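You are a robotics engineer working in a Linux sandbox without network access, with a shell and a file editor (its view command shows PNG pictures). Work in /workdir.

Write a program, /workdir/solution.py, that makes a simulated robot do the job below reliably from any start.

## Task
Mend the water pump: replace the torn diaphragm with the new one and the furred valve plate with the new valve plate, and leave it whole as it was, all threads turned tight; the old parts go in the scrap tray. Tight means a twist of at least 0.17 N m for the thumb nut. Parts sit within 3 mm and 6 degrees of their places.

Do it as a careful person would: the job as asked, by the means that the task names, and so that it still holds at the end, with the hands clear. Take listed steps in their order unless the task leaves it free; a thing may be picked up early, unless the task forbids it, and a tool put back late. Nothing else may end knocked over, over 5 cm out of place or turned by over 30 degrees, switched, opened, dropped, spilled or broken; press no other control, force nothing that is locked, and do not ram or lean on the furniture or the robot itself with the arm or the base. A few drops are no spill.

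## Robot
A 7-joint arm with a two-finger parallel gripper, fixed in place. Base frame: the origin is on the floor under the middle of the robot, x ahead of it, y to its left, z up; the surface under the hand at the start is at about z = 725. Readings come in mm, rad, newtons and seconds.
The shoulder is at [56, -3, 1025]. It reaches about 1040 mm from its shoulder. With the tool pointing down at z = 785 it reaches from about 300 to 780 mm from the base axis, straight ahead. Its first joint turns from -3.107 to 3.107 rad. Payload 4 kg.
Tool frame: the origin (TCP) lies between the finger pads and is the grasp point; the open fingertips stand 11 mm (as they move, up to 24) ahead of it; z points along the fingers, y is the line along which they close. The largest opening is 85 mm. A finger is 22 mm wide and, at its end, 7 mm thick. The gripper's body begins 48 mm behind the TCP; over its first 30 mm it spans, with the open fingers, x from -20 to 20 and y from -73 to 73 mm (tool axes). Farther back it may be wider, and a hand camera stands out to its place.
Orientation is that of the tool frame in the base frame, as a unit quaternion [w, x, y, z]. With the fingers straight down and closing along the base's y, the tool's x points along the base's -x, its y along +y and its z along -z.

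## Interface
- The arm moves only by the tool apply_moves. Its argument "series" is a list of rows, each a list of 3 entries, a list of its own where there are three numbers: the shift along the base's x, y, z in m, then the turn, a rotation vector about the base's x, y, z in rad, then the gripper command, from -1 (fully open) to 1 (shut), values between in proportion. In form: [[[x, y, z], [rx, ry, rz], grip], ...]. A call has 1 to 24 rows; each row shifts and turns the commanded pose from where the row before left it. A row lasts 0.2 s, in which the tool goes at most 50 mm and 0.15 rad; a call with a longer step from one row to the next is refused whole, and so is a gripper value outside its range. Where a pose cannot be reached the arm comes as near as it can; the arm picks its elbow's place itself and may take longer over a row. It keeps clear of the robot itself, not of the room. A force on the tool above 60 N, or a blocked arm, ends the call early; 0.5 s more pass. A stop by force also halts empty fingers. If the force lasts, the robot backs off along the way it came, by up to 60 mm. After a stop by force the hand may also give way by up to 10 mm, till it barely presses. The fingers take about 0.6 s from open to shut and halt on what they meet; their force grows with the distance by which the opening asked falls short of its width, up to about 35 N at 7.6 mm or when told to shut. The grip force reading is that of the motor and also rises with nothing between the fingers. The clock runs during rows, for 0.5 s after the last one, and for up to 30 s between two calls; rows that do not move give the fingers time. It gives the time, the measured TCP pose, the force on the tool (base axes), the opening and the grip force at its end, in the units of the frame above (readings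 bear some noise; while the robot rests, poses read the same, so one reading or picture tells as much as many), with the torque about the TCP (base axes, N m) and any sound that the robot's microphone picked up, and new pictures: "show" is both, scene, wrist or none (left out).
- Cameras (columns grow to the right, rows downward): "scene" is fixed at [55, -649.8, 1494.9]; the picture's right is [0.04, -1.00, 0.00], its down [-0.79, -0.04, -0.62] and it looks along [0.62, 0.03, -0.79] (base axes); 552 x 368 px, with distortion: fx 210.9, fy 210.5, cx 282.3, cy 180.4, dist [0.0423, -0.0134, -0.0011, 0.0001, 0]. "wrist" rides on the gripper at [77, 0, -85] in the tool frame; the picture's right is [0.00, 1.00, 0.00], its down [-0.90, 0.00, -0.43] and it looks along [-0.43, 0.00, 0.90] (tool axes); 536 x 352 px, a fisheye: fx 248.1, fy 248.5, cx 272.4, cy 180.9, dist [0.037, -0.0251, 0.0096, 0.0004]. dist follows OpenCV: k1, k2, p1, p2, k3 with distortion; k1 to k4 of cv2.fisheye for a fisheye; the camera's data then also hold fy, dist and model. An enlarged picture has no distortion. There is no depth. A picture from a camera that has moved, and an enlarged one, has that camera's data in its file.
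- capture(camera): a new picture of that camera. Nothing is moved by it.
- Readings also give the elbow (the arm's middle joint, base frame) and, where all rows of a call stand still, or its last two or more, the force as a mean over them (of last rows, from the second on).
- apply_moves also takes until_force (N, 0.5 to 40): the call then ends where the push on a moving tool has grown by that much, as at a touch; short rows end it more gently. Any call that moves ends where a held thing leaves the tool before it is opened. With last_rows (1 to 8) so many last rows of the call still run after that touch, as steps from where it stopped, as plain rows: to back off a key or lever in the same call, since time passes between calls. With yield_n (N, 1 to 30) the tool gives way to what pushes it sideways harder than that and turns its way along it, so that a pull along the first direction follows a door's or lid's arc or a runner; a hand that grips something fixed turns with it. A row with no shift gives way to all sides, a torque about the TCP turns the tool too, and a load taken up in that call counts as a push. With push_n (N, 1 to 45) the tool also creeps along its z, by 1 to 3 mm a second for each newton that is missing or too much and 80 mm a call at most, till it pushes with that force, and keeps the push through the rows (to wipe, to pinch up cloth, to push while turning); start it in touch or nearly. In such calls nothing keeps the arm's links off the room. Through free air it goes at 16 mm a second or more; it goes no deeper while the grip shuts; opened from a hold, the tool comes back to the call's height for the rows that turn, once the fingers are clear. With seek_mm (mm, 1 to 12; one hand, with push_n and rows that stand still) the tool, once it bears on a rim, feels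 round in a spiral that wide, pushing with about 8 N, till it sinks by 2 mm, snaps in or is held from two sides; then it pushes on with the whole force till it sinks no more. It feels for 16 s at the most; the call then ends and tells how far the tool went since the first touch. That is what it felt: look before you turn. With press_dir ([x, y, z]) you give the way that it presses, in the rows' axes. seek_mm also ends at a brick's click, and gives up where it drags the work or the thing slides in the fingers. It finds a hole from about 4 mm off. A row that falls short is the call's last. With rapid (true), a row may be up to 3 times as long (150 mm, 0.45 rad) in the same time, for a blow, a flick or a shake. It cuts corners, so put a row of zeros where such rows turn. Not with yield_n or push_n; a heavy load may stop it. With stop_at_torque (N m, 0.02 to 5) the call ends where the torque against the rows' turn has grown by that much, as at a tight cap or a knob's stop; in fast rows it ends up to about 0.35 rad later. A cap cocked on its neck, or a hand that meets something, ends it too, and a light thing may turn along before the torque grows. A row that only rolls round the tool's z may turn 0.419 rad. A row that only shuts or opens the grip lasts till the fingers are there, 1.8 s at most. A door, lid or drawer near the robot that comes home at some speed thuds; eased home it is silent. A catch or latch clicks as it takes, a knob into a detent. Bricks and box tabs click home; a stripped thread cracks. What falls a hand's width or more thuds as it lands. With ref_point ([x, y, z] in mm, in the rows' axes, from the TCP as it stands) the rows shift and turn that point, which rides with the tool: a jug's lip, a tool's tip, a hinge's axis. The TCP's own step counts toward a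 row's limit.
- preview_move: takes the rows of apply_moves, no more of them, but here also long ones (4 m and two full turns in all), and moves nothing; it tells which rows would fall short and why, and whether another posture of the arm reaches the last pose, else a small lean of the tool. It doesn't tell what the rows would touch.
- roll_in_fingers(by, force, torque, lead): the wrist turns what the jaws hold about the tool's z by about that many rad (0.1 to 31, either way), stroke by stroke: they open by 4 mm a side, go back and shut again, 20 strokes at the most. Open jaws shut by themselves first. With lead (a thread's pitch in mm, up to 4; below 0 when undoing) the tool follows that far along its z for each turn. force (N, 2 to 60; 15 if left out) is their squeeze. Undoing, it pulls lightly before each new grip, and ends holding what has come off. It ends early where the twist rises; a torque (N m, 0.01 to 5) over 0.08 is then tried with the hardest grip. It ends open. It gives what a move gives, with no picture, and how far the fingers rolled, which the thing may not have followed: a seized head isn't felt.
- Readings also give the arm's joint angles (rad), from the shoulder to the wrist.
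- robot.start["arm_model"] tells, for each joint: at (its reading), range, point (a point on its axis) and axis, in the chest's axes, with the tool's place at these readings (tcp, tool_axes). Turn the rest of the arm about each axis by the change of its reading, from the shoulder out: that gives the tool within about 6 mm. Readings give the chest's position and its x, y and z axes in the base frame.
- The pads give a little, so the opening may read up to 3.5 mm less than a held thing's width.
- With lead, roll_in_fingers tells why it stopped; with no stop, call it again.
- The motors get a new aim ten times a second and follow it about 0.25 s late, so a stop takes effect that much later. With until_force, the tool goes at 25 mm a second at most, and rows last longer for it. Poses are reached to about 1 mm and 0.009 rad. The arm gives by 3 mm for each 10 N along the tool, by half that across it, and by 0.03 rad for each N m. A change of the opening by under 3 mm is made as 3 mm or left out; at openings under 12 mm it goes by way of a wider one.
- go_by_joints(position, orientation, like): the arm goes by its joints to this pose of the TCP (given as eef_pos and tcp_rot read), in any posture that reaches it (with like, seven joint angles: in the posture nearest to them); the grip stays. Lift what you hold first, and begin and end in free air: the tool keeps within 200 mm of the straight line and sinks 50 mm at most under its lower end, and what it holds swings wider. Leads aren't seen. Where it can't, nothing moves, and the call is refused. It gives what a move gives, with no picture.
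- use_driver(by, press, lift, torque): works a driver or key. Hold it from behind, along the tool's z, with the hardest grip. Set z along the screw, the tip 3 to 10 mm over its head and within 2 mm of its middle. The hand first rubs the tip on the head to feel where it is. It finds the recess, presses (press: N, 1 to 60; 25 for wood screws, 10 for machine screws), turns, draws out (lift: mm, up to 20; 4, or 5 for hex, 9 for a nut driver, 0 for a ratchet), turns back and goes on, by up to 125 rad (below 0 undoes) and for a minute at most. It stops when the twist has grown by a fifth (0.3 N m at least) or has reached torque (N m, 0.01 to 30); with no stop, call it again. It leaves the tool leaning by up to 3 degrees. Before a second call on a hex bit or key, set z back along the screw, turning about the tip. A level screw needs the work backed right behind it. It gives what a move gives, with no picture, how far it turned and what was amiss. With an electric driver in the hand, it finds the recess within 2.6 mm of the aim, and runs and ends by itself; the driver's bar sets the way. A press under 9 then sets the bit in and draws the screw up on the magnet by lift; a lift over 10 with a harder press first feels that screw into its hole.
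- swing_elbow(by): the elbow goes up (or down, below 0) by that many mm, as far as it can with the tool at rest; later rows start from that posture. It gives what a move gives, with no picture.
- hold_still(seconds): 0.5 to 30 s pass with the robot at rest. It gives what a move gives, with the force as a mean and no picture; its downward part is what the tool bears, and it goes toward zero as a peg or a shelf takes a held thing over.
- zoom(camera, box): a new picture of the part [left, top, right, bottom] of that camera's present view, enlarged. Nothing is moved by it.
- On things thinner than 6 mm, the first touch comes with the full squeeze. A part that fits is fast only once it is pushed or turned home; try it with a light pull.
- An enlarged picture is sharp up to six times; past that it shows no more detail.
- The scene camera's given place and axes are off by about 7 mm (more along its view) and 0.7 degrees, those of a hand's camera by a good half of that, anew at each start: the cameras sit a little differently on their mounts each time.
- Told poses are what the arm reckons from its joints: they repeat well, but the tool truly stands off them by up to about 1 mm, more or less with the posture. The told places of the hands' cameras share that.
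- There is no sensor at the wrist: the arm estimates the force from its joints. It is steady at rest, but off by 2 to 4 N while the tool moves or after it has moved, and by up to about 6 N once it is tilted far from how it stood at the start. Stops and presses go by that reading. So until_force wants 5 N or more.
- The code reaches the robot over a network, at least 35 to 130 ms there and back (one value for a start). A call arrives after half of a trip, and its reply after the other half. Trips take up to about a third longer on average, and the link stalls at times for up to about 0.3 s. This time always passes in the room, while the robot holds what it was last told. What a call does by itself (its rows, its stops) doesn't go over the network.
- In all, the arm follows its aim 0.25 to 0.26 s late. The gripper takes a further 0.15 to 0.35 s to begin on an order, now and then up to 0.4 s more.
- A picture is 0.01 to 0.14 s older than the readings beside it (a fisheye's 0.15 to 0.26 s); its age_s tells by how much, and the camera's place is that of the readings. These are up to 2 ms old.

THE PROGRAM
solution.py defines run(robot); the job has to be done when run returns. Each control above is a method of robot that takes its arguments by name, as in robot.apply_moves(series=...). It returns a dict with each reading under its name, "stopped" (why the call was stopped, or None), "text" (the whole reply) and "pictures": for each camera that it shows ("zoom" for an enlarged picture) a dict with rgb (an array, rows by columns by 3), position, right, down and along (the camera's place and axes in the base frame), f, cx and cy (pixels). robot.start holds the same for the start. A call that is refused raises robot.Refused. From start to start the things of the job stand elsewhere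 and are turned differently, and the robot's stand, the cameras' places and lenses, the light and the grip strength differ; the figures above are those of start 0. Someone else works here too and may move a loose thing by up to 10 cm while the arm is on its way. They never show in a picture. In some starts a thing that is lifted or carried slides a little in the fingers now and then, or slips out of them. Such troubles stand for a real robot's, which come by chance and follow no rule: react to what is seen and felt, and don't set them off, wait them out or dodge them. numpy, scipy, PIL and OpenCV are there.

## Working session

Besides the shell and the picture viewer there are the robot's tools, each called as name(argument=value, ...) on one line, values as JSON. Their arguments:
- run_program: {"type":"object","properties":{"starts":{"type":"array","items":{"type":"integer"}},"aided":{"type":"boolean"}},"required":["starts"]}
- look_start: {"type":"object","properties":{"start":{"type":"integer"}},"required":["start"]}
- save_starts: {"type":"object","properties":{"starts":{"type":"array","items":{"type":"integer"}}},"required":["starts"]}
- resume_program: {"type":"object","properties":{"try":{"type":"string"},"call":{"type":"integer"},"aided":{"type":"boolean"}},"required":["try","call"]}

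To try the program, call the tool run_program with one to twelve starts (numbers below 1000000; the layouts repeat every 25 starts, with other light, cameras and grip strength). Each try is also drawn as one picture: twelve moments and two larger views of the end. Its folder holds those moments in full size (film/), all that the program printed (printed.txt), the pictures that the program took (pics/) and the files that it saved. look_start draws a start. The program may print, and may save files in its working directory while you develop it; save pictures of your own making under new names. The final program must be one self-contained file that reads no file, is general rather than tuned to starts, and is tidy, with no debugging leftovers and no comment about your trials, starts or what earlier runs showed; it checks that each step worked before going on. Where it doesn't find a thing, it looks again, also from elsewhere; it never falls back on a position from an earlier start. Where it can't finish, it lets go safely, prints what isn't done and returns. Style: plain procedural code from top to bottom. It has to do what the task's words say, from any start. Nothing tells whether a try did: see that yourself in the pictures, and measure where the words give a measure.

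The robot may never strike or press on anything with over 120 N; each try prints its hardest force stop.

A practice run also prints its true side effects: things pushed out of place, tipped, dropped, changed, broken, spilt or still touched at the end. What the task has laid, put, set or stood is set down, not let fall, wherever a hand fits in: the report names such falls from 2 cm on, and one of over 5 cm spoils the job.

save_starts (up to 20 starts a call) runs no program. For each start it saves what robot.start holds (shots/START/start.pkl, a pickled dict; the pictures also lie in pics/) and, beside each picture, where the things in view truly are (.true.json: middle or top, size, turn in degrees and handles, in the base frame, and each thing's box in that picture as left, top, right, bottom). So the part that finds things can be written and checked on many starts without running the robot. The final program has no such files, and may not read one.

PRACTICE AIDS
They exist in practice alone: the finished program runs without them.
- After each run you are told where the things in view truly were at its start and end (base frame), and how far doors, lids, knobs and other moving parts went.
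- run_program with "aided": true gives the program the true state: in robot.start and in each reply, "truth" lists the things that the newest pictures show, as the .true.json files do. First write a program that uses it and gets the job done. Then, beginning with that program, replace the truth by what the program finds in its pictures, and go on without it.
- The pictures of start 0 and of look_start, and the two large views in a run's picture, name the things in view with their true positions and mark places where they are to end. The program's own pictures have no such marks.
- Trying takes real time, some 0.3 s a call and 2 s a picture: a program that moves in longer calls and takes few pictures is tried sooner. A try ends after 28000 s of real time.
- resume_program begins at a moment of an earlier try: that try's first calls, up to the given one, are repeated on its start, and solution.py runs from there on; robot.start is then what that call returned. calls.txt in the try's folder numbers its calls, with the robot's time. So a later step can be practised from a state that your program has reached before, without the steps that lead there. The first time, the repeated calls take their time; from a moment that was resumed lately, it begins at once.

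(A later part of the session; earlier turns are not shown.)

run_program(starts=[22,15,18,47,40], aided=true)

```text
start 22: the program ran to its end; ended at 785 s after 281 calls; force stops 0; side effects: none; picture: runs/036_start22/film.png
truly, at the start (base frame, mm): new diaphragm middle [342.0, -667.0, 730.0], turned 172.0 degrees; new valve plate middle [145.0, -568.0, 731.0], turned 137.0 degrees; pump head middle [293.0, -534.0, 832.0], turned -135.0 degrees; thumb nut middle [293.0, -491.0, 852.0], turned -135.0 degrees; thumb nut middle [336.0, -534.0, 852.0], turned -135.0 degrees; thumb nut middle [251.0, -534.0, 852.0], turned -135.0 degrees; thumb nut middle [293.0, -576.0, 852.0], turned -135.0 degrees; scrap top [214.0, -763.0, 729.0], turned 131.0 degrees; pump motor middle [293.0, -534.0, 788.0], turned -135.0 degrees
truly, at the end (base frame, mm): new diaphragm middle [342.0, -667.0, 730.0], turned 172.0 degrees; new valve plate middle [146.0, -560.0, 731.0], turned 129.0 degrees; pump head middle [35.0, -659.0, 750.0], turned 30.0 degrees; thumb nut middle [433.0, -426.0, 737.0], turned 37.0 degrees; thumb nut middle [477.0, -495.0, 737.0], turned -15.0 degrees; thumb nut middle [130.0, -463.0, 737.0], turned -40.0 degrees; thumb nut middle [383.0, -359.0, 737.0], turned -12.0 degrees; torn diaphragm middle [293.0, -534.0, 812.0], turned -135.0 degrees; furred valve plate middle [293.0, -534.0, 823.0], turned -135.0 degrees; scrap top [214.0, -763.0, 729.0], turned 131.0 degrees; scrap tray middle [214.0, -763.0, 739.0], turned 131.0 degrees; pump motor middle [293.0, -534.0, 788.0], turned -135.0 degrees
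Stopped: TEST OVER. Not done: lay the old valve plate and diaphragm in the scrap tray; fit the new diaphragm and valve plate; put the pump head back; put the thumb nuts back and turn them tight; see that the old parts still lie in the scrap tray and that the pump is whole.

start 15: the program ran to its end; ended at 1995 s after 349 calls; force stops 0; side effects: none; picture: runs/036_start15/film.png
truly, at the start (base frame, mm): new diaphragm middle [200.0, -533.0, 730.0], turned -106.0 degrees; new valve plate middle [427.0, -494.0, 731.0], turned -21.0 degrees; pump head middle [329.0, -428.0, 832.0], turned -135.0 degrees; thumb nut middle [329.0, -385.0, 852.0], turned -135.0 degrees; thumb nut middle [371.0, -428.0, 852.0], turned -135.0 degrees; thumb nut middle [286.0, -428.0, 852.0], turned -135.0 degrees; thumb nut middle [329.0, -470.0, 852.0], turned -135.0 degrees; scrap top [117.0, -640.0, 729.0], turned -135.0 degrees; pump motor middle [329.0, -428.0, 788.0], turned -135.0 degrees; scrap tray middle [117.0, -640.0, 739.0], turned -135.0 degrees
truly, at the end (base frame, mm): new diaphragm middle [200.0, -533.0, 730.0], turned -106.0 degrees; new valve plate middle [427.0, -494.0, 731.0], turned -21.0 degrees; pump head middle [422.0, -303.0, 753.0], turned 151.0 degrees; thumb nut middle [526.0, -387.0, 737.0], turned 25.0 degrees; thumb nut middle [151.0, -430.0, 737.0], turned -34.0 degrees; thumb nut middle [324.0, -605.0, 737.0], turned -1.0 degrees; torn diaphragm middle [329.0, -428.0, 812.0], turned -135.0 degrees; furred valve plate middle [329.0, -428.0, 823.0], turned -135.0 degrees; scrap top [117.0, -640.0, 729.0], turned -135.0 degrees; pump motor middle [329.0, -428.0, 788.0], turned -135.0 degrees; scrap tray middle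 [117.0, -640.0, 739.0], turned -135.0 degrees
Stopped: the pump head is nowhere to be seen. Not done: take off the thumb nuts and the pump head; lay the old valve plate and diaphragm in the scrap tray; fit the new diaphragm and valve plate; put the pump head back; put the thumb nuts back and turn them tight; see that the old parts still lie in the scrap tray and that the pump is whole.

start 18: the program ran to its end; ended at 700 s after 254 calls; force stops 0; side effects: none; picture: runs/036_start18/film.png
truly, at the start (base frame, mm): new diaphragm middle [277.0, -641.0, 730.0], turned 13.0 degrees; new valve plate middle [134.0, -501.0, 731.0], turned 11.0 degrees; pump head middle [329.0, -499.0, 832.0], turned -135.0 degrees; thumb nut middle [329.0, -456.0, 852.0], turned -135.0 degrees; thumb nut middle [371.0, -499.0, 852.0], turned -135.0 degrees; thumb nut middle [286.0, -499.0, 852.0], turned -135.0 degrees; thumb nut middle [329.0, -541.0, 852.0], turned -135.0 degrees; scrap top [117.0, -711.0, 729.0], turned -135.0 degrees; pump motor middle [329.0, -499.0, 788.0], turned -135.0 degrees; scrap tray middle [117.0, -711.0, 739.0], turned -135.0 degrees
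truly, at the end (base frame, mm): new diaphragm middle [277.0, -641.0, 730.0], turned 13.0 degrees; new valve plate middle [134.0, -501.0, 731.0], turned 11.0 degrees; pump head middle [516.0, -256.0, 750.0], turned -135.0 degrees; thumb nut middle [475.0, -370.0, 736.0], turned -5.0 degrees; thumb nut middle [525.0, -458.0, 737.0], turned -10.0 degrees; thumb nut middle [564.0, -368.0, 737.0], turned 139.0 degrees; thumb nut middle [410.0, -315.0, 737.0], turned -21.0 degrees; torn diaphragm middle [329.0, -498.0, 812.0], turned -135.0 degrees; furred valve plate middle [329.0, -498.0, 823.0], turned -135.0 degrees; scrap top [117.0, -711.0, 729.0], turned -135.0 degrees; red pipe middle [639.0, -112.0, 763.0], turned -135.0 degrees; red pipe middle [677.0, -151.0, 763.0], turned -135.0 degrees; pressure gauge middle [721.0, -194.0, 753.0], turned -135.0 degrees; blue pipe middle [685.0, -66.0, 763.0], turned -135.0 degrees; blue pipe middle [723.0, -104.0, 763.0], turned -135.0 degrees; parts board middle [700.0, -127.0, 735.0], turned -135.0 degrees
Stopped: TEST OVER. Not done: lay the old valve plate and diaphragm in the scrap tray; fit the new diaphragm and valve plate; put the pump head back; put the thumb nuts back and turn them tight; see that the old parts still lie in the scrap tray and that the pump is whole.

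start 47: the program ran to its end; ended at 702 s after 246 calls; force stops 0; side effects: none; picture: runs/036_start47/film.png
truly, at the start (base frame, mm): new diaphragm middle [342.0, -667.0, 730.0], turned 172.0 degrees; new valve plate middle [145.0, -568.0, 731.0], turned 137.0 degrees; pump head middle [293.0, -534.0, 832.0], turned -135.0 degrees; thumb nut middle [293.0, -491.0, 852.0], turned -135.0 degrees; thumb nut middle [336.0, -534.0, 852.0], turned -135.0 degrees; thumb nut middle [251.0, -534.0, 852.0], turned -135.0 degrees; thumb nut middle [293.0, -576.0, 852.0], turned -135.0 degrees; scrap top [214.0, -763.0, 729.0], turned 131.0 degrees; red pipe middle [603.0, -148.0, 763.0], turned -135.0 degrees; red pipe middle [641.0, -186.0, 763.0], turned -135.0 degrees; blue pipe middle [650.0, -101.0, 763.0], turned -135.0 degrees; brass inlet cap middle [580.0, -50.0, 732.0], turned -135.0 degrees; pressure gauge middle [685.0, -230.0, 753.0], turned -135.0 degrees; blue pipe middle [688.0, -139.0, 763.0], turned -135.0 degrees
truly, at the end (base frame, mm): new diaphragm middle [342.0, -667.0, 730.0], turned 172.0 degrees; new valve plate middle [145.0, -568.0, 731.0], turned 137.0 degrees; pump head middle [542.0, -387.0, 750.0], turned -135.0 degrees; thumb nut middle [437.0, -392.0, 736.0], turned 41.0 degrees; thumb nut middle [481.0, -493.0, 737.0], turned -3.0 degrees; thumb nut middle [130.0, -463.0, 737.0], turned -42.0 degrees; thumb nut middle [336.0, -343.0, 737.0], turned -8.0 degrees; torn diaphragm middle [293.0, -534.0, 812.0], turned -135.0 degrees; furred valve plate middle [293.0, -534.0, 823.0], turned -135.0 degrees; scrap top [214.0, -763.0, 729.0], turned 131.0 degrees; pressure gauge middle [685.0, -230.0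, 753.0], turned -135.0 degrees; red pipe middle [641.0, -186.0, 763.0], turned -135.0 degrees; red pipe middle [603.0, -148.0, 763.0], turned -135.0 degrees; pump motor middle [293.0, -534.0, 788.0], turned -135.0 degrees; parts board middle [665.0, -163.0, 735.0], turned -135.0 degrees; blue pipe middle [688.0, -139.0, 763.0], turned -135.0 degrees
Stopped: TEST OVER. Not done: lay the old valve plate and diaphragm in the scrap tray; fit the new diaphragm and valve plate; put the pump head back; put the thumb nuts back and turn them tight; see that the old parts still lie in the scrap tray and that the pump is whole.

start 40: the program ran to its end; ended at 1686 s after 558 calls; force stops 0; side effects: none; picture: runs/036_start40/film.png
truly, at the start (base frame, mm): new diaphragm middle [200.0, -533.0, 730.0], turned -106.0 degrees; new valve plate middle [427.0, -494.0, 731.0], turned -21.0 degrees; pump head middle [329.0, -428.0, 832.0], turned -135.0 degrees; thumb nut middle [329.0, -385.0, 852.0], turned -135.0 degrees; thumb nut middle [371.0, -428.0, 852.0], turned -135.0 degrees; thumb nut middle [286.0, -428.0, 852.0], turned -135.0 degrees; thumb nut middle [329.0, -470.0, 852.0], turned -135.0 degrees; scrap top [117.0, -640.0, 729.0], turned -135.0 degrees; pump motor middle [329.0, -428.0, 788.0], turned -135.0 degrees; red pipe middle [639.0, -42.0, 763.0], turned -135.0 degrees; red pipe middle [677.0, -80.0, 763.0], turned -135.0 degrees
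truly, at the end (base frame, mm): new diaphragm middle [200.0, -533.0, 730.0], turned -106.0 degrees; new valve plate middle [427.0, -494.0, 731.0], turned -21.0 degrees; pump head middle [693.0, -293.0, 774.0], turned 126.0 degrees; thumb nut middle [466.0, -295.0, 736.0], turned -40.0 degrees; thumb nut middle [151.0, -431.0, 737.0], turned 50.0 degrees; thumb nut middle [544.0, -397.0, 736.0], turned 19.0 degrees; thumb nut middle [321.0, -605.0, 737.0], turned 23.0 degrees; torn diaphragm middle [328.0, -428.0, 812.0], turned -135.0 degrees; furred valve plate middle [328.0, -428.0, 823.0], turned -135.0 degrees; scrap top [117.0, -640.0, 729.0], turned -135.0 degrees; pump motor middle [328.0, -428.0, 788.0], turned -135.0 degrees; red pipe middle [639.0, -42.0, 763.0], turned -135.0 degrees; red pipe middle [677.0, -80.0, 763.0], turned -135.0 degrees
Stopped: the pump head could not be brought to its place. Not done: take off the thumb nuts and the pump head; lay the old valve plate and diaphragm in the scrap tray; fit the new diaphragm and valve plate; put the pump head back; put the thumb nuts back and turn them tight; see that the old parts still lie in the scrap tray and that the pump is whole.
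```

```bash
cd /workdir; for s in 15 40; do echo "== $s"; sed -n '/!DROP pump head/,$p' runs/036_start$s/log.txt | cut -c1-230 | grep -v "fits_at.*= \[\]" | head -70; done
```

```text
== 15
   614 #232   !DROP pump head at[ 358.8 -371.   892.2] tilt0 err[-63.2 -68.  139.2] dyaw74.3 truetilt146
   614 #232  < bring RAISED Slipped('induced') hand[ 359.  -371.9  924.9] lean0 j7=-0.34/0.11 w=0.0
   614 #232  > find_again pump head
   614 #232   > find pump head [ 358.8 -371.   892.2] True
  1325 #318    !UNWIND hand[ 187.1 -194.3  965.6] lean29 j7=0.33/2.12 w=85.2
  1691 #348   < find RAISED Stuck('the pump head is nowhere to be seen') hand[ 217.4 -337.5  964.4] lean29 j7=1.37/1.35 w=85.2
  1691 #348  < find_again RAISED Stuck('the pump head is nowhere to be seen') hand[ 217.4 -337.5  964.4] lean29 j7=1.37/1.35 w=85.2
  1691 #348 < move RAISED Stuck('the pump head is nowhere to be seen') hand[ 217.4 -337.5  964.4] lean29 j7=1.37/1.35 w=85.2
  1691 #348 > withdraw
  1995 #349 < withdraw =    
  1995 #349 END 2973s real
== 40
   644 #244   !DROP pump head at[ 356.4 -373.7  890.7] tilt0 err[-53.6 -99.7 140.7] dyaw-33.6 truetilt180
   644 #244  < bring RAISED Slipped('induced') hand[ 357.1 -373.6  924. ] lean0 j7=-0.33/0.12 w=0.0
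   644 #244  > find_again pump head
   644 #244   > find pump head [ 356.4 -373.7  890.7] True
   647 #249    - fits_at pump head [ 403.2 -290.8  749.1] True = [fit0.54]  q0.00@249 .54 .00 .00 .00 26s
   690 #251     - refresh pump head = True at[ 408.8 -275.1  749.1] tilt180 err[-1.2 -1.1 -0.9] dyaw0.5 truetilt180  q0.62@251 
   690 #251    - shows_from_nearer pump head = True at[ 408.8 -275.1  749.1] tilt180 err[-1.2 -1.1 -0.9] dyaw0.5 truetilt180  q0.62@251 
   690 #251   < find pump head [ 356.4 -373.7  890.7] True =  at[ 408.8 -275.1  749.1] tilt180 err[-1.2 -1.1 -0.9] dyaw0.5 truetilt180   107s
   690 #251  < find_again pump head =  at[ 408.8 -275.1  749.1] tilt180 err[-1.2 -1.1 -0.9] dyaw0.5 truetilt180   107s
   690 #251  - plan pump head slope0 NONE 0s
   690 #251  - plan pump head slope90 lean 45>51 roll 0.3>-1.7 goal[ 570.7 -270.8  774.6] 0s
   690 #251  > pick pump head 
   695 #253   - refresh pump head = True at[ 408.9 -276.2  749.1] tilt180 err[-1.1 -2.2 -0.9] dyaw0.3 truetilt180  q0.56@253 
   703 #259   - take_hold pump head = True at[ 408.9 -276.2  749.1] tilt180 err[-0.1 -1.2 -0.9] dyaw0.3 truetilt180 hand[ 409.3 -274.   773.4] lean45 j7=0.24/0.34 w=68.8 q0.60@259 q0.59@259 
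   705 #260   - lift pump head = True at[ 409.6 -274.5  756.9] tilt178 err[-0.4  0.5 -1.1] dyaw0.0 truetilt180 hand[ 409.8 -273.8  781. ] lean45 j7=0.26/0.37 w=68.8  
   705 #260  < pick pump head  = True at[ 409.6 -274.5  756.9] tilt178 err[-0.4  0.5 -1.1] dyaw0.0 truetilt180   10s
   705 #260  > set_aside pump head
   705 #260   - plan pump head slope0 NONE 0s
   705 #260   - plan pump head slope90 lean 45>50 roll 0.4>-1.7 goal[ 570.7 -270.8  774.6] 0s
   705 #260   > bring pump head 
   712 #263    - check_hold pump head = True at[ 564.9 -294.9  793.3] tilt88 err[-0.1 -1.9 -0.7] dyaw11.1 truetilt93  q0.44@263 
   712 #263    - plan pump head slope90 lean 50>48 roll -1.7>-1.7 goal[ 570.7 -270.8  774.6] 0s
   717 #266    - lower pump head   = True at[ 564.2 -294.2  774. ] tilt90 err[-0.8 -2.2 -1. ] dyaw11.4 truetilt95 hand[ 571.1 -269.8  775.6] lean48 j7=-1.82/-1.69 w=68.8 F[-1.2,0.1,1.2]z775.6 
   717 #266   < bring pump head  = True at[ 564.2 -294.2  774. ] tilt90 err[-0.8 -2.2 -1. ] dyaw11.4 truetilt95   10s
   717 #266   > release pump head 
   721 #269    > find_again pump head
   721 #269     > find pump head [ 564.2 -294.2  774. ] True
   726 #274      - fits_at pump head [ 553.2 -333.3  749.1] True = [fit0.60]  q0.00@274 .60 .00 .00 .00 12s
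   744 #276       - refresh pump head = True at[ 544.9 -349.8  748.9] tilt180  q0.67@276 
   744 #276      - shows_from_nearer pump head = True at[ 544.9 -349.8  748.9] tilt180  q0.67@276 
   744 #276     < find pump head [ 564.2 -294.2  774. ] True =  at[ 544.9 -349.8  748.9] tilt180   28s
   744 #276    < find_again pump head =  at[ 544.9 -349.8  748.9] tilt180   28s
   744 #276   < release pump head  =  at[ 544.9 -349.8  748.9] tilt180   32s
   744 #276  < set_aside pump head =  at[ 544.9 -349.8  748.9] tilt180   42s
   744 #276  - plan pump head slope0 NONE 0s
   744 #276  - plan pump head slope107 lean 30>47 roll -1.8>-0.2 goal[ 570.7 -270.8  782. ] 0s
   744 #276  > pick pump head 
   750 #278   - refresh pump head = True at[ 545.4 -349.   748.9] tilt180  q0.70@278 
   756 #283   - take_hold pump head = True at[ 545.4 -349.   748.9] tilt180 err[-0.6  0.  -1.1] dyaw0.0 truetilt180 hand[ 545.5 -349.2  772.6] lean30 j7=-2.01/-1.83 w=68.8 q0.60@283 q0.59@283 
   758 #284   - lift pump head = True at[ 545.1 -349.7  757.3] tilt180 err[ 0.1 -0.7 -0.7] dyaw0.0 truetilt180 hand[ 545.1 -349.4  780.4] lean30 j7=-1.99/-1.80 w=68.8  
   758 #284  < pick pump head  = True at[ 545.1 -349.7  757.3] tilt180 err[ 0.1 -0.7 -0.7] dyaw0.0 truetilt180   10s
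   758 #284  > set_aside pump head
   758 #284   - plan pump head slope0 NONE 0s
   758 #284   - plan pump head slope107 lean 30>47 roll -1.8>-0.2 goal[ 570.7 -270.8  782. ] 0s
   758 #284   > bring pump head 
   764 #287    - check_hold pump head = True at[ 576.  -248.4  793.2] tilt107 err[ 0.  -0.4 -0.8] dyaw0.7 truetilt107  q0.60@287 
   764 #287    - plan pump head slope107 lean 47>47 roll -0.2>-0.2 goal[ 570.7 -270.8  782. ] 0s
   767 #289    - lower pump head   = True at[ 577.  -248.1  773.7] tilt107 err[ 0.  -0.1 -0.3] dyaw0.7 truetilt107 hand[ 571.2 -269.4  780.9] lean47 j7=-1.03/-0.16 w=68.8  
   767 #289   < bring pump head  = True at[ 577.  -248.1  773.7] tilt107 err[ 0.  -0.1 -0.3] dyaw0.7 truetilt107   9s
   767 #289   > release pump head 
   772 #292    > find_again pump head
   772 #292     > find pump head [ 577.  -248.1  773.7] True
   777 #296      - fits_at pump head [ 577.  -248.1  749.1] True = [fit0.59]  q0.00@296 .59 .00 .00 .00 8s
   788 #298       - refresh pump head = True at[ 594.2 -235.5  748.9] tilt180 err[-0.8 -0.5 -1.1] dyaw0.2 truetilt180  q0.66@298 
   788 #298      - shows_from_nearer pump head = True at[ 594.2 -235.5  748.9] tilt180 err[-0.8 -0.5 -1.1] dyaw0.2 truetilt180  q0.66@298 
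   788 #298     < find pump head [ 577.  -248.1  773.7] True =  at[ 594.2 -235.5  748.9] tilt180 err[-0.8 -0.5 -1.1] dyaw0.2 truetilt180   17s
   788 #298    < find_again pump head =  at[ 594.2 -235.5  748.9] tilt180 err[-0.8 -0.5 -1.1] dyaw0.2 truetilt180   17s
   788 #298   < release pump head  =  at[ 594.2 -235.5  748.9] tilt180 err[-0.8 -0.5 -1.1] dyaw0.2 truetilt180   20s
   788 #298  < set_aside pump head =  at[ 594.2 -235.5  748.9] tilt180 err[-0.8 -0.5 -1.1] dyaw0.2 truetilt180   30s
   788 #298  - plan pump head slope0 NONE 0s
   788 #298  - plan pump head slope90 lean 45>51 roll 0.8>-1.7 goal[ 570.7 -270.8  774.6] 0s
   788 #298  > pick pump head 
   794 #300   - refresh pump head = True at[ 594.5 -236.7  749.1] tilt180 err[-0.5 -1.7 -0.9] dyaw0.2 truetilt180  q0.59@300 
   804 #309   - take_hold pump head = True at[ 594.5 -236.7  749.1] tilt180 err[ 0.5 -2.7 -0.9] dyaw0.2 truetilt180 hand[ 594.2 -234.4  772.5] lean45 j7=0.65/0.78 w=68.8 q0.64@309 q0.68@309 
   806 #310   - lift pump head = True at[ 594.2 -235.1  756.5] tilt177 err[ 0.2 -1.1 -1.5] dyaw-0.1 truetilt180 hand[ 594.3 -234.4  780.6] lean45 j7=0.66/0.79 w=68.8  
   806 #310  < pick pump head  = True at[ 594.2 -235.1  756.5] tilt177 err[ 0.2 -1.1 -1.5] dyaw-0.1 truetilt180   12s
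   806 #310  > set_aside pump head
   806 #310   - plan pump head slope0 NONE 0s
   806 #310   - plan pump head slope90 lean 45>50 roll 0.8>-1.7 goal[ 570.7 -270.8  774.6] 0s
   806 #310   > bring pump head 
```

```bash
cd /workdir; for s in 22; do echo "== $s"; sed -n '/!DROP pump head/,$p' runs/036_start$s/log.txt | cut -c1-230 | grep -v "fits_at.*= \[\]" | head -50; done
```

```text
== 22
   603 #212   !DROP pump head at[ 236.3 -561.2  890.7] tilt0
   603 #212  < bring RAISED Slipped('induced') hand[ 236.2 -561.4  923.8] lean0 j7=0.09/0.42 w=0.0
   603 #212  > find_again pump head
   603 #212   > find pump head [ 236.3 -561.2  890.7] True
   606 #217    - fits_at pump head [ 193.4 -621.2  749.2] True = [fit0.56]  q0.00@217 .56 .00 .00 .00 33s
   648 #219     - refresh pump head = True at[ 179.2 -626.7  749.1] tilt180  q0.54@219 
   648 #219    - shows_from_nearer pump head = True at[ 179.2 -626.7  749.1] tilt180  q0.54@219 
   648 #219   < find pump head [ 236.3 -561.2  890.7] True =  at[ 179.2 -626.7  749.1] tilt180   115s
   648 #219  < find_again pump head =  at[ 179.2 -626.7  749.1] tilt180   115s
   648 #219  - plan pump head slope0 NONE 0s
   648 #219  - plan pump head slope90 lean 45>51 roll 2.2>0.0 goal[ 503.4 -326.2  774.7] 0s
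   648 #219  > pick pump head 
   652 #221   - refresh pump head = True at[ 179.1 -626.5  749.1] tilt180  q0.49@221 
   660 #226   - take_hold pump head = True at[ 179.1 -626.5  749.1] tilt180 err[ 0.1 -0.5 -0.9] dyaw0.3 truetilt180 hand[ 177.4 -626.3  772.9] lean45 j7=1.54/2.17 w=68.6 q0.47@226 q0.47@226 
   662 #227   - lift pump head = True at[ 180.2 -625.9  758.1] tilt179 err[0.2 0.1 0.1] dyaw0.4 truetilt180 hand[ 178.1 -626.4  781.2] lean45 j7=1.54/2.16 w=68.6  
   662 #227  < pick pump head  = True at[ 180.2 -625.9  758.1] tilt179 err[0.2 0.1 0.1] dyaw0.4 truetilt180   9s
   662 #227  > set_aside pump head
   662 #227   - plan pump head slope0 NONE 0s
   662 #227   - plan pump head slope90 lean 45>51 roll 2.2>-0.0 goal[ 503.4 -326.2  774.7] 0s
   662 #227   > bring pump head 
   670 #230    - check_hold pump head = True at[ 516.5 -303.9  792.5] tilt90 err[0.5 0.1 0.5] dyaw-0.6 truetilt90  q0.46@230 
   670 #230    - plan pump head slope90 lean 51>51 roll -0.0>0.0 goal[ 503.4 -326.2  774.7] 0s
   678 #237    - lower pump head   = True at[ 515.6 -305.5  775.1] tilt90 err[0.6 0.5 0.1] dyaw-0.1 truetilt90 hand[ 503.1 -325.1  776.9] lean51 j7=-0.53/-0.01 w=68.6 F[-2.5,0.3,3.3]z776.9 
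   678 #237   < bring pump head  = True at[ 515.6 -305.5  775.1] tilt90 err[0.6 0.5 0.1] dyaw-0.1 truetilt90   15s
   678 #237   > release pump head 
   682 #240    > find_again pump head
   682 #240     > find pump head [ 515.6 -305.5  775.1] True
   687 #244      - fits_at pump head [ 515.6 -305.5  748.8] True = [fit0.70]  q0.19@244 .17 .70 24s
   687 #244     < find pump head [ 515.6 -305.5  775.1] True =  at[ 513.7 -305.7  774.5] tilt90 err[-0.3  0.3  0.5] dyaw-0.2 truetilt90   27s
   687 #244    < find_again pump head =  at[ 513.7 -305.7  774.5] tilt90 err[-0.3  0.3  0.5] dyaw-0.2 truetilt90   27s
   687 #244   < release pump head  =  at[ 513.7 -305.7  774.5] tilt90 err[-0.3  0.3  0.5] dyaw-0.2 truetilt90   30s
   687 #244  < set_aside pump head =  at[ 513.7 -305.7  774.5] tilt90 err[-0.3  0.3  0.5] dyaw-0.2 truetilt90   45s
   687 #244  - plan pump head slope0 NONE 0s
   687 #244  - plan pump head slope90 lean 40>40 roll -0.2>-1.4 goal[ 503.4 -326.2  774.7] 0s
   687 #244  > pick pump head 
   711 #246   - refresh pump head = True at[ 514.1 -305.8  774.7] tilt90 err[0.1 0.2 0.7] dyaw-0.3 truetilt90  q0.63@246 
   711 #246   - plan pump head slope90 lean 41>40 roll -0.2>-1.5 goal[ 503.4 -326.2  774.7] 0s
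   723 #254   - take_hold pump head = True at[ 514.1 -305.8  774.7] tilt90 err[0.1 0.2 0.7] dyaw-0.3 truetilt90 hand[ 524.  -273.9  787.2] lean40 j7=-0.20/-0.17 w=28.1 q0.51@254 q0.51@254 
   725 #255   - lift pump head = True at[ 513.4 -305.3  783.7] tilt90 err[-0.6 -0.3 -0.3] dyaw-0.6 truetilt90 hand[ 523.8 -273.2  796.3] lean40 j7=-0.18/-0.14 w=28.1  
   725 #255  < pick pump head  = True at[ 513.4 -305.3  783.7] tilt90 err[-0.6 -0.3 -0.3] dyaw-0.6 truetilt90   18s
   725 #255  > set_aside pump head
   725 #255   - plan pump head slope0 NONE 0s
   725 #255   - plan pump head slope90 lean 40>40 roll -0.1>-1.5 goal[ 503.4 -326.2  774.7] 0s
   725 #255   > bring pump head 
   727 #256    !STOP stopped in row 2: the held thing left the tool; the commanded pose is now the measured one [-3.3, 1.8, 2.5]
   727 #256   < bring RAISED Slipped('a part slipped out of the fingers') hand[ 524.6 -273.1  829.9] lean41 j7=-0.09/-0.01 w=0.0
   727 #256  < set_aside RAISED Slipped('a part slipped out of the fingers') hand[ 524.6 -273.1  829.9] lean41 j7=-0.09/-0.01 w=0.0
   727 #256  > find_again pump head
   727 #256   > find pump head [ 514.2 -305.2  817.4] True
   732 #260    - fits_at pump head [ 514.2 -305.2  748.4] True = [fit0.73]  q0.73@260 .25 .23 21s
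```

```bash
cd /workdir; sed -n '/!DROP pump head/,$p' runs/036_start40/log.txt | grep -E "lower|< set_aside|!|RAISED|take_hold" | cut -c1-215 | head -80
```

```text
   644 #244   !DROP pump head at[ 356.4 -373.7  890.7] tilt0 err[-53.6 -99.7 140.7] dyaw-33.6 truetilt180
   644 #244  < bring RAISED Slipped('induced') hand[ 357.1 -373.6  924. ] lean0 j7=-0.33/0.12 w=0.0
   703 #259   - take_hold pump head = True at[ 408.9 -276.2  749.1] tilt180 err[-0.1 -1.2 -0.9] dyaw0.3 truetilt180 hand[ 409.3 -274.   773.4] lean45 j7=0.24/0.34 w=68.8 q0.60@259 q0.59@259 
   717 #266    - lower pump head   = True at[ 564.2 -294.2  774. ] tilt90 err[-0.8 -2.2 -1. ] dyaw11.4 truetilt95 hand[ 571.1 -269.8  775.6] lean48 j7=-1.82/-1.69 w=68.8 F[-1.2,0.1,1.2]z775.6 
   744 #276  < set_aside pump head =  at[ 544.9 -349.8  748.9] tilt180   42s
   756 #283   - take_hold pump head = True at[ 545.4 -349.   748.9] tilt180 err[-0.6  0.  -1.1] dyaw0.0 truetilt180 hand[ 545.5 -349.2  772.6] lean30 j7=-2.01/-1.83 w=68.8 q0.60@283 q0.59@283 
   767 #289    - lower pump head   = True at[ 577.  -248.1  773.7] tilt107 err[ 0.  -0.1 -0.3] dyaw0.7 truetilt107 hand[ 571.2 -269.4  780.9] lean47 j7=-1.03/-0.16 w=68.8  
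   788 #298  < set_aside pump head =  at[ 594.2 -235.5  748.9] tilt180 err[-0.8 -0.5 -1.1] dyaw0.2 truetilt180   30s
   804 #309   - take_hold pump head = True at[ 594.5 -236.7  749.1] tilt180 err[ 0.5 -2.7 -0.9] dyaw0.2 truetilt180 hand[ 594.2 -234.4  772.5] lean45 j7=0.65/0.78 w=68.8 q0.64@309 q0.68@309 
   822 #320    - lower pump head   = True at[ 564.4 -293.5  773.4] tilt90 err[-0.6 -0.5 -0.6] dyaw5.2 truetilt92 hand[ 571.1 -270.6  775.1] lean50 j7=-1.83/-1.68 w=68.8 F[0.0,-1.0,0.8]z775.1 
   853 #329  < set_aside pump head =  at[ 565.6 -290.3  774.5] tilt90 err[-0.4  0.7  0.5] dyaw-0.4 truetilt90   47s
  1104 #371   !SHORT row 8 (row 8: joint 4 at its end (1 is at the shoulder); short by 19.0 mm and 0.07 rad) [-0.948, 1.456, -1.567, 0.021, 0.771, 1.906, 1.138]
  1108 #373   !SHORT row 5 (row 5: joint 4 at its end (1 is at the shoulder); short by 10.0 mm and 0.052 rad) [-0.944, 1.466, -1.515, 0.019, 0.731, 1.899, 1.143]
  1108 #373   !UNWIND hand[ 602.  -408.2  897.4] lean45 j7=1.14/1.17 w=42.2
  1118 #376   !SHORT row 15 (row 15: joint 4 at its end (1 is at the shoulder); short by 5.0 mm and 0.017 rad) [-0.97, 1.466, -0.442, 0.024, -0.374, 1.916, 1.173]
  1118 #376   !UNWIND hand[ 598.8 -407.8  892.8] lean48 j7=1.17/1.18 w=42.2
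  1128 #379   !SHORT row 15 (row 15: joint 4 at its end (1 is at the shoulder); short by 7.0 mm and 0.017 rad) [-0.974, 1.456, -0.417, 0.038, -0.393, 1.915, 1.171]
  1128 #379  < pick RAISED Blocked("the arm's way is blocked") hand[ 597.3 -408.2  894.9] lean48 j7=1.17/1.16 w=42.2
  1128 #379  !UNWIND hand[ 597.3 -408.2  894.9] lean48 j7=1.17/1.16 w=42.2
  1139 #382   !SHORT row 15 (row 15: joint 4 at its end (1 is at the shoulder); short by 4.0 mm and 0.017 rad) [-0.976, 1.45, -0.419, 0.065, -0.393, 1.892, 1.175]
  1143 #384   !SHORT row 5 (row 5: joint 4 at its end (1 is at the shoulder); short by 19.0 mm and 0.087 rad) [-0.946, 1.414, -0.305, 0.038, -0.438, 1.913, 1.155]
  1143 #384   !UNWIND hand[ 601.3 -408.1  906.9] lean43 j7=1.16/1.16 w=42.2
  1153 #387   !SHORT row 15 (row 15: joint 4 at its end (1 is at the shoulder); short by 5.0 mm and 0.017 rad) [-0.969, 1.464, -0.4, 0.023, -0.415, 1.918, 1.168]
  1153 #387   !UNWIND hand[ 599.8 -407.2  894.3] lean48 j7=1.17/1.19 w=42.2
  1164 #390   !SHORT row 15 (row 15: joint 4 at its end (1 is at the shoulder); short by 35.0 mm and 0.14 rad) [-0.976, 1.449, -0.412, 0.065, -0.401, 1.892, 1.182]
  1164 #390  < pick RAISED Blocked("the arm's way is blocked") hand[ 600.  -407.4  892.6] lean48 j7=1.18/1.18 w=42.2
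  1164 #390  !UNWIND hand[ 600.  -407.4  892.6] lean48 j7=1.18/1.18 w=42.2
  1174 #393   !SHORT row 15 (row 15: joint 4 at its end (1 is at the shoulder); short by 4.0 mm and 0.017 rad) [-0.969, 1.468, -0.408, 0.021, -0.405, 1.916, 1.173]
  1178 #395   !SHORT row 5 (row 5: joint 4 at its end (1 is at the shoulder); short by 10.0 mm and 0.052 rad) [-0.958, 1.436, -0.33, 0.045, -0.45, 1.901, 1.159]
  1178 #395   !UNWIND hand[ 602.3 -408.4  897. ] lean46 j7=1.16/1.15 w=42.2
  1188 #398   !SHORT row 15 (row 15: joint 4 at its end (1 is at the shoulder); short by 7.0 mm and 0.017 rad) [-0.967, 1.454, -0.414, 0.038, -0.393, 1.909, 1.173]
  1188 #398   !UNWIND hand[ 600.2 -406.6  894.3] lean47 j7=1.17/1.17 w=42.2
  1198 #401   !SHORT row 15 (row 15: joint 4 at its end (1 is at the shoulder); short by 9.0 mm and 0.035 rad) [-0.965, 1.447, -0.403, 0.037, -0.393, 1.913, 1.168]
  1198 #401  < pick RAISED Blocked("the arm's way is blocked") hand[ 599.5 -406.6  897.4] lean47 j7=1.17/1.18 w=42.2
  1198 #401  !UNWIND hand[ 599.5 -406.6  897.4] lean47 j7=1.17/1.18 w=42.2
  1208 #404   !SHORT row 15 (row 15: joint 4 at its end (1 is at the shoulder); short by 4.0 mm and 0.017 rad) [-0.97, 1.463, -0.443, 0.035, -0.37, 1.908, 1.169]
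  1212 #406   !SHORT row 5 (row 5: joint 4 at its end (1 is at the shoulder); short by 18.0 mm and 0.087 rad) [-0.948, 1.426, -0.398, 0.026, -0.354, 1.916, 1.152]
  1212 #406   !UNWIND hand[ 601.3 -408.   905. ] lean44 j7=1.15/1.17 w=42.2
  1222 #409   !SHORT row 15 (row 15: joint 4 at its end (1 is at the shoulder); short by 5.0 mm and 0.017 rad) [-0.972, 1.459, -0.41, 0.038, -0.403, 1.908, 1.178]
  1222 #409   !UNWIND hand[ 600.1 -407.3  892.7] lean48 j7=1.18/1.19 w=42.2
  1232 #412   !SHORT row 15 (row 15: joint 4 at its end (1 is at the shoulder); short by 8.0 mm and 0.035 rad) [-0.967, 1.445, -0.417, 0.051, -0.382, 1.901, 1.169]
  1232 #412  < pick RAISED Blocked("the arm's way is blocked") hand[ 600.8 -407.   896. ] lean47 j7=1.17/1.19 w=42.2
  1232 #412  !UNWIND hand[ 600.8 -407.   896. ] lean47 j7=1.17/1.19 w=42.2
  1242 #415   !SHORT row 15 (row 15: joint 4 at its end (1 is at the shoulder); short by 9.0 mm and 0.035 rad) [-0.963, 1.456, -0.426, 0.021, -0.372, 1.923, 1.164]
  1246 #417   !SHORT row 5 (row 5: joint 4 at its end (1 is at the shoulder); short by 13.0 mm and 0.052 rad) [-0.951, 1.429, -0.304, 0.037, -0.461, 1.909, 1.162]
  1246 #417   !UNWIND hand[ 602.1 -408.   900.7] lean45 j7=1.16/1.15 w=42.2
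  1255 #420   !SHORT row 15 (row 15: joint 4 at its end (1 is at the shoulder); short by 8.0 mm and 0.035 rad) [-0.965, 1.449, -0.405, 0.042, -0.393, 1.908, 1.168]
  1255 #420   !UNWIND hand[ 600.3 -407.3  895.3] lean47 j7=1.17/1.19 w=42.2
  1265 #423   !SHORT row 15 (row 15: joint 4 at its end (1 is at the shoulder); short by 5.0 mm and 0.017 rad) [-0.97, 1.459, -0.421, 0.038, -0.393, 1.908, 1.171]
  1265 #423  < pick RAISED Blocked("the arm's way is blocked") hand[ 600.1 -407.2  892.9] lean48 j7=1.17/1.18 w=42.2
  1265 #423  !UNWIND hand[ 600.1 -407.2  892.9] lean48 j7=1.17/1.18 w=42.2
  1276 #426   !SHORT row 15 (row 15: joint 4 at its end (1 is at the shoulder); short by 9.0 mm and 0.035 rad) [-0.962, 1.456, -0.428, 0.019, -0.37, 1.923, 1.164]
  1279 #428   !SHORT row 5 (row 5: joint 4 at its end (1 is at the shoulder); short by 13.0 mm and 0.052 rad) [-0.955, 1.429, -0.4, 0.042, -0.365, 1.904, 1.159]
  1279 #428   !UNWIND hand[ 601.7 -408.3  901.2] lean44 j7=1.16/1.16 w=42.2
  1290 #431   !SHORT row 15 (row 15: joint 4 at its end (1 is at the shoulder); short by 4.0 mm and 0.017 rad) [-0.969, 1.468, -0.407, 0.021, -0.412, 1.916, 1.175]
  1290 #431   !UNWIND hand[ 599.9 -407.8  892.4] lean48 j7=1.18/1.16 w=42.2
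  1301 #434   !SHORT row 15 (row 15: joint 4 at its end (1 is at the shoulder); short by 4.0 mm and 0.017 rad) [-0.976, 1.449, -0.426, 0.066, -0.384, 1.892, 1.18]
  1301 #434  < pick RAISED Blocked("the arm's way is blocked") hand[ 599.3 -407.6  892.1] lean48 j7=1.18/1.19 w=42.2
  1301 #434  !UNWIND hand[ 599.3 -407.6  892.1] lean48 j7=1.18/1.19 w=42.2
  1311 #437   !SHORT row 15 (row 15: joint 4 at its end (1 is at the shoulder); short by 7.0 mm and 0.017 rad) [-0.963, 1.461, -0.41, 0.019, -0.393, 1.92, 1.166]
  1314 #439   !SHORT row 5 (row 5: joint 4 at its end (1 is at the shoulder); short by 13.0 mm and 0.052 rad) [-0.953, 1.435, -0.401, 0.03, -0.363, 1.911, 1.162]
  1314 #439   !UNWIND hand[ 601.3 -408.4  900.2] lean44 j7=1.16/1.17 w=42.2
  1324 #442   !SHORT row 15 (row 15: joint 4 at its end (1 is at the shoulder); short by 7.0 mm and 0.017 rad) [-0.967, 1.454, -0.428, 0.04, -0.377, 1.908, 1.175]
  1324 #442   !UNWIND hand[ 600.6 -406.9  894.6] lean47 j7=1.18/1.19 w=42.2
  1334 #445   !SHORT row 15 (row 15: joint 4 at its end (1 is at the shoulder); short by 5.0 mm and 0.017 rad) [-0.97, 1.459, -0.412, 0.037, -0.396, 1.911, 1.173]
  1334 #445  < pick RAISED Blocked("the arm's way is blocked") hand[ 598.8 -407.7  893. ] lean47 j7=1.17/1.18 w=42.2
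  1334 #445  !UNWIND hand[ 598.8 -407.7  893. ] lean47 j7=1.17/1.18 w=42.2
  1344 #448   !SHORT row 15 (row 15: joint 4 at its end (1 is at the shoulder); short by 4.0 mm and 0.017 rad) [-0.97, 1.461, -0.424, 0.038, -0.391, 1.908, 1.176]
  1348 #450   !SHORT row 5 (row 5: joint 4 at its end (1 is at the shoulder); short by 16.0 mm and 0.07 rad) [-0.951, 1.421, -0.286, 0.042, -0.473, 1.909, 1.161]
  1348 #450   !UNWIND hand[ 601.2 -408.   903.2] lean44 j7=1.16/1.18 w=42.2
  1358 #453   !SHORT row 15 (row 15: joint 4 at its end (1 is at the shoulder); short by 9.0 mm and 0.035 rad) [-0.967, 1.447, -0.393, 0.042, -0.407, 1.909, 1.169]
  1358 #453   !UNWIND hand[ 599.8 -406.6  896.8] lean47 j7=1.17/1.18 w=42.2
  1369 #456   !SHORT row 15 (row 15: joint 4 at its end (1 is at the shoulder); short by 5.0 mm and 0.017 rad) [-0.974, 1.449, -0.405, 0.059, -0.403, 1.901, 1.176]
  1369 #456  < pick RAISED Blocked("the arm's way is blocked") hand[ 598.6 -406.8  893.2] lean47 j7=1.18/1.18 w=42.2
  1369 #456  !UNWIND hand[ 598.6 -406.8  893.2] lean47 j7=1.18/1.18 w=42.2
  1379 #459   !SHORT row 15 (row 15: joint 4 at its end (1 is at the shoulder); short by 9.0 mm and 0.035 rad) [-0.965, 1.449, -0.389, 0.038, -0.41, 1.911, 1.166]
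  1384 #461   !SHORT row 5 (row 5: joint 4 at its end (1 is at the shoulder); short by 16.0 mm and 0.07 rad) [-0.955, 1.408, -0.337, 0.075, -0.415, 1.888, 1.173]
  1384 #461   !UNWIND hand[ 601.3 -408.   901.9] lean44 j7=1.17/1.18 w=42.2
  1394 #464   !SHORT row 15 (row 15: joint 4 at its end (1 is at the shoulder); short by 5.0 mm and 0.017 rad) [-0.97, 1.461, -0.403, 0.035, -0.41, 1.911, 1.175]
  1394 #464   !UNWIND hand[ 599.4 -407.8  892.4] lean48 j7=1.18/1.17 w=42.2
```

```bash
cd /workdir; sed -n '/!DROP pump head/,$p' runs/036_start15/log.txt | grep fits_at | cut -c1-200 | awk '{print}' | head -30; sed -n '/!DROP pump head/,$p' runs/036_start22/log.txt | grep -E "lower|< set_aside|!|RAISED|take_hold|< move" | cut -c1-215 | tail -8
```

```text
   617 #236    - fits_at pump head [ 358.8 -371.   818. ] True = []  q0.00@236 .00 .00 .00 .28 .26 .25 .24 .00 .00 .00 .00 .00 .00 .00 .00 .00 .00 .00 .00 70s
   617 #237    - fits_at pump head [ 386.6 -322.4  749.3] True = []  q0.00@237 .30 .00 .00 .00 30s
   617 #238    - fits_at pump head [ 424.1 -344.9  749.3] True = []  q0.00@238 .30 .00 .00 .00 20s
   617 #239    - fits_at pump head [ 391.6 -287.4  749.3] True = []  q0.00@239 .37 .00 .00 .00 19s
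   617 #240    - fits_at pump head [ 421.6 -274.9  749.3] True = []  q0.00@240 .38 .00 .00 .00 13s
   684 #244    - fits_at pump head [ 358.8 -371.   818. ] True = []  q0.00@244 .00 .00 .00 .34 .22 .21 .23 .00 .00 .00 .00 .00 .00 .00 .00 .00 .00 .00 .00 34s
   684 #245    - fits_at pump head [ 406.6 -317.4  749.3] True = []  q0.00@245 .00 .00 .00 .31 .21 .21 .21 .00 .00 .00 .00 .00 .00 .00 .00 .00 .00 .00 .00 42s
   684 #246    - fits_at pump head [ 431.6 -337.4  749.3] True = []  q0.00@246 .00 .00 .00 .30 .19 .20 .21 .00 .00 .00 .00 .00 .00 .00 .00 .00 .00 .00 .00 42s
   684 #247    - fits_at pump head [ 404.1 -284.9  749.3] True = []  q0.00@247 .00 .00 .00 .30 .21 .19 .22 .00 .00 .00 .00 .00 .00 .00 .00 .00 .00 .00 .00 41s
   684 #248    - fits_at pump head [ 374.1 -322.4  749.3] True = []  q0.00@248 .00 .00 .00 .24 .20 .24 .26 .00 .00 .00 .00 .00 .00 .00 .00 .00 .00 .00 .00 45s
   684 #249    - fits_at pump head [ 434.1 -299.9  749.3] True = []  q0.00@249 .00 .00 .00 .32 .20 .22 .22 .00 .00 .00 .00 .00 .00 .00 .00 .00 .00 .00 .00 43s
   684 #250    - fits_at pump head [ 426.6 -259.9  749.3] True = []  q0.00@250 .18 .00 .00 .00 18s
   871 #253    - fits_at pump head [ 358.8 -371.   818. ] True = []  q0.00@253 .00 .00 .00 .35 .24 .19 .17 .00 .00 .00 .00 .00 .00 .00 .00 .00 .00 .00 .00 32s
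   871 #254    - fits_at pump head [ 381.6 -287.4  749.3] True = []  q0.00@254 .29 .00 .00 .00 22s
   871 #255    - fits_at pump head [ 421.6 -292.4  749.3] True = []  q0.00@255 .34 .00 .12 .00 21s
   871 #256    - fits_at pump head [ 454.1 -329.9  749.3] True = []  q0.00@256 .35 .00 .00 .00 20s
   871 #257    - fits_at pump head [ 401.6 -262.4  749.3] True = []  q0.00@257 .23 .00 .00 .00 21s
   871 #258    - fits_at pump head [ 191.6 -222.4  749.3] True = []  q0.00@258 .14 .00 .00 .00 15s
   871 #259    - fits_at pump head [ 216.6 -197.4  749.3] True = []  q0.00@259 .13 .00 .00 .00 11s
   871 #260    - fits_at pump head [ 166.6 -247.4  749.3] True = []  q0.00@260 .13 .00 .00 .00 11s
   871 #261    - fits_at pump head [ 379.1 -322.4  749.3] True = []  q0.00@261 .25 .00 .00 .00 17s
   871 #262    - fits_at pump head [ 241.6 -174.9  749.3] True = []  q0.00@262 .15 .00 .00 .00 13s
  1002 #265    - fits_at pump head [ 358.8 -371.   818. ] True = []  q0.00@265 .00 .00 .00 .20 .20 .20 .19 .00 .00 .00 .00 .00 .00 .00 .00 .00 .00 .00 .00 29s
  1002 #266    - fits_at pump head [ 401.6 -324.9  749.3] True = []  q0.00@266 .36 .00 .00 .00 18s
  1002 #267    - fits_at pump head [ 431.6 -337.4  749.3] True = []  q0.00@267 .38 .00 .00 .00 12s
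  1002 #268    - fits_at pump head [ 426.6 -304.9  749.3] True = []  q0.00@268 .37 .00 .00 .00 11s
  1002 #269    - fits_at pump head [ 374.1 -367.4  749.3] True = []  q0.00@269 .00 .00 .00 .23 .22 .20 .20 .00 .00 .00 .00 .00 .00 .00 .00 .00 .00 .00 .00 35s
  1002 #270    - fits_at pump head [ 381.6 -299.9  749.3] True = []  q0.00@270 .33 .00 .00 .00 19s
  1002 #271    - fits_at pump head [ 369.1 -329.9  749.3] True = []  q0.00@271 .00 .00 .00 .22 .20 .21 .18 .00 .00 .00 .00 .00 .00 .00 .00 .00 .00 .00 .00 33s
  1002 #272    - fits_at pump head [ 399.1 -387.4  749.3] True = []  q0.00@272 .00 .00 .00 .26 .22 .22 .22 .00 .00 .00 .00 .00 .00 .00 .00 .00 .00 .00 .00 41s
   687 #244  < set_aside pump head =  at[ 513.7 -305.7  774.5] tilt90 err[-0.3  0.3  0.5] dyaw-0.2 truetilt90   45s
   723 #254   - take_hold pump head = True at[ 514.1 -305.8  774.7] tilt90 err[0.1 0.2 0.7] dyaw-0.3 truetilt90 hand[ 524.  -273.9  787.2] lean40 j7=-0.20/-0.17 w=28.1 q0.51@254 q0.51@254 
   727 #256    !STOP stopped in row 2: the held thing left the tool; the commanded pose is now the measured one [-3.3, 1.8, 2.5]
   727 #256   < bring RAISED Slipped('a part slipped out of the fingers') hand[ 524.6 -273.1  829.9] lean41 j7=-0.09/-0.01 w=0.0
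   727 #256  < set_aside RAISED Slipped('a part slipped out of the fingers') hand[ 524.6 -273.1  829.9] lean41 j7=-0.09/-0.01 w=0.0
   763 #268   - take_hold pump head = True at[ 512.9 -340.6  749.1] tilt0 err[-0.1  0.4 -0.9] dyaw-0.1 truetilt0 hand[ 512.7 -340.7  781.4] lean0 j7=-0.63/-0.30 w=33.9 q0.55@268 q0.54@268 
   779 #277   - lower pump head   = True at[  35.7 -658.7  749.4] tilt0 err[ 0.7  0.3 -0.6] dyaw0.3 truetilt0 hand[  35.3 -658.2  781.4] lean0 j7=0.35/0.56 w=33.9 F[-0.7,3.6,0.8]z781.4 
   781 #280 < move pump head  =  at[  35.6 -658.8  749.2] tilt0 err[ 0.6  0.2 -0.8] dyaw0.0 truetilt0   268s
```

```bash
cd /workdir; sed -n '/#329  < set_aside/,/#371/p' runs/036_start40/log.txt | cut -c1-200 | head -50; cat dev/ed.py
```

```text
   853 #329  < set_aside pump head =  at[ 565.6 -290.3  774.5] tilt90 err[-0.4  0.7  0.5] dyaw-0.4 truetilt90   47s
   853 #329  - plan pump head slope0 NONE 0s
   853 #329  > make_room pump head
   859 #332    - refresh pump head = True at[ 565.7 -290.3  774.6] tilt90 err[-0.3  0.7  0.6] dyaw-0.4 truetilt90  q0.69@332 
   859 #332   - shows_from_nearer pump head = True at[ 565.7 -290.3  774.6] tilt90 err[-0.3  0.7  0.6] dyaw-0.4 truetilt90  q0.69@332 
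   859 #332   > nudge pump head
   875 #336    > find_again pump head
   875 #336     > find pump head [ 565.7 -290.3  774.6] True
   878 #340      - fits_at pump head [ 565.7 -290.3  749.1] True = []  q0.16@340 .19 .42 .24 .12 59s
   878 #341      - fits_at pump head [ 605.7 -305.8  749.1] True = []  q0.19@341 .21 .48 .30 .16 75s
   878 #342      - fits_at pump head [ 638.2 -313.3  749.1] True = [fit0.62]  q0.20@342 .22 .62 26s
   958 #344       - refresh pump head = True at[ 610.2 -295.7  774.4] tilt90 err[-0.8  0.3  0.4] dyaw-0.3 truetilt90  q0.70@344 
   958 #344      - shows_from_nearer pump head = True at[ 610.2 -295.7  774.4] tilt90 err[-0.8  0.3  0.4] dyaw-0.3 truetilt90  q0.70@344 10s
   958 #344     < find pump head [ 565.7 -290.3  774.6] True =  at[ 610.2 -295.7  774.4] tilt90 err[-0.8  0.3  0.4] dyaw-0.3 truetilt90   173s
   958 #344    < find_again pump head =  at[ 610.2 -295.7  774.4] tilt90 err[-0.8  0.3  0.4] dyaw-0.3 truetilt90   173s
   958 #344   < nudge pump head =  at[ 610.2 -295.7  774.4] tilt90 err[-0.8  0.3  0.4] dyaw-0.3 truetilt90   185s
   958 #344  < make_room pump head =  at[ 610.2 -295.7  774.4] tilt90 err[-0.8  0.3  0.4] dyaw-0.3 truetilt90   191s
   958 #344  > make_room pump head
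   962 #346    - refresh pump head = True at[ 610.1 -295.8  774.5] tilt90 err[-0.9  0.2  0.5] dyaw-0.3 truetilt90  q0.71@346 
   962 #346   - shows_from_nearer pump head = True at[ 610.1 -295.8  774.5] tilt90 err[-0.9  0.2  0.5] dyaw-0.3 truetilt90  q0.71@346 
   962 #346   > nudge pump head
   976 #350    > find_again pump head
   976 #350     > find pump head [ 610.1 -295.8  774.5] True
   980 #354      - fits_at pump head [ 610.1 -295.8  749. ] True = []  q0.17@354 .17 .34 .16 .12 58s
   980 #355      - fits_at pump head [ 650.7 -305.8  749.1] True = [fit0.57]  q0.16@355 .20 .57 .41 .22 72s
  1044 #357       - refresh pump head = True at[ 659.7 -301.   774.6] tilt90 err[ 3.7 -2.   0.6] dyaw0.0 truetilt90  q0.43@357 
  1044 #357      - shows_from_nearer pump head = True at[ 659.7 -301.   774.6] tilt90 err[ 3.7 -2.   0.6] dyaw0.0 truetilt90  q0.43@357 12s
  1044 #357     < find pump head [ 610.1 -295.8  774.5] True =  at[ 659.7 -301.   774.6] tilt90 err[ 3.7 -2.   0.6] dyaw0.0 truetilt90   146s
  1044 #357    < find_again pump head =  at[ 659.7 -301.   774.6] tilt90 err[ 3.7 -2.   0.6] dyaw0.0 truetilt90   146s
  1044 #357   < nudge pump head =  at[ 659.7 -301.   774.6] tilt90 err[ 3.7 -2.   0.6] dyaw0.0 truetilt90   159s
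  1044 #357  < make_room pump head =  at[ 659.7 -301.   774.6] tilt90 err[ 3.7 -2.   0.6] dyaw0.0 truetilt90   163s
  1044 #357  > make_room pump head
  1048 #360    - refresh pump head = True at[ 659.5 -300.7  774.6] tilt90 err[ 3.5 -1.7  0.6] dyaw0.2 truetilt90  q0.44@360 
  1048 #360   - shows_from_nearer pump head = True at[ 659.5 -300.7  774.6] tilt90 err[ 3.5 -1.7  0.6] dyaw0.2 truetilt90  q0.44@360 
  1048 #360   > nudge pump head
  1062 #364    > find_again pump head
  1062 #364     > find pump head [ 659.5 -300.7  774.6] True
  1066 #368      - fits_at pump head [ 659.5 -300.7  749.1] True = [fit0.55]  q0.18@368 .18 .55 .18 .22 65s
  1100 #370       - refresh pump head = True at[ 693.6 -292.4  774.5] tilt90 err[0.6 0.6 0.5] dyaw0.3 truetilt90  q0.74@370 
  1100 #370      - shows_from_nearer pump head = True at[ 693.6 -292.4  774.5] tilt90 err[0.6 0.6 0.5] dyaw0.3 truetilt90  q0.74@370 11s
  1100 #370     < find pump head [ 659.5 -300.7  774.6] True =  at[ 693.6 -292.4  774.5] tilt90 err[0.6 0.6 0.5] dyaw0.3 truetilt90   80s
  1100 #370    < find_again pump head =  at[ 693.6 -292.4  774.5] tilt90 err[0.6 0.6 0.5] dyaw0.3 truetilt90   80s
  1100 #370   < nudge pump head =  at[ 693.6 -292.4  774.5] tilt90 err[0.6 0.6 0.5] dyaw0.3 truetilt90   89s
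  1100 #370  < make_room pump head =  at[ 693.6 -292.4  774.5] tilt90 err[0.6 0.6 0.5] dyaw0.3 truetilt90   92s
  1100 #370  - plan pump head slope0 lean 56>40 roll 1.4>-0.5 goal[ 463.2 -180.8  725. ] 0s
  1100 #370  > pick pump head 
  1104 #371   !SHORT row 8 (row 8: joint 4 at its end (1 is at the shoulder); short by 19.0 mm and 0.07 rad) [-0.948, 1.456, -1.567, 0.021, 0.771, 1.906, 1.138]
def sub(p, old, new, n=1):
    p = '/workdir/' + p; s = open(p).read()
    assert s.count(old) >= 1 and (n == 0 or s.count(old) == n), (p, old, s.count(old))
    open(p, 'w').write(s.replace(old, new))
def fn(p, name, new):
    import re
    p = '/workdir/' + p; s = open(p).read()
    a = s.index(f'def {name}('); m = re.search(r'\n\n\n', s[a:]); b = a + m.end() if m else len(s)
    open(p, 'w').write(s[:a] + (new.strip('\n') + '\n\n\n' if new.strip() else '') + s[b:])
```

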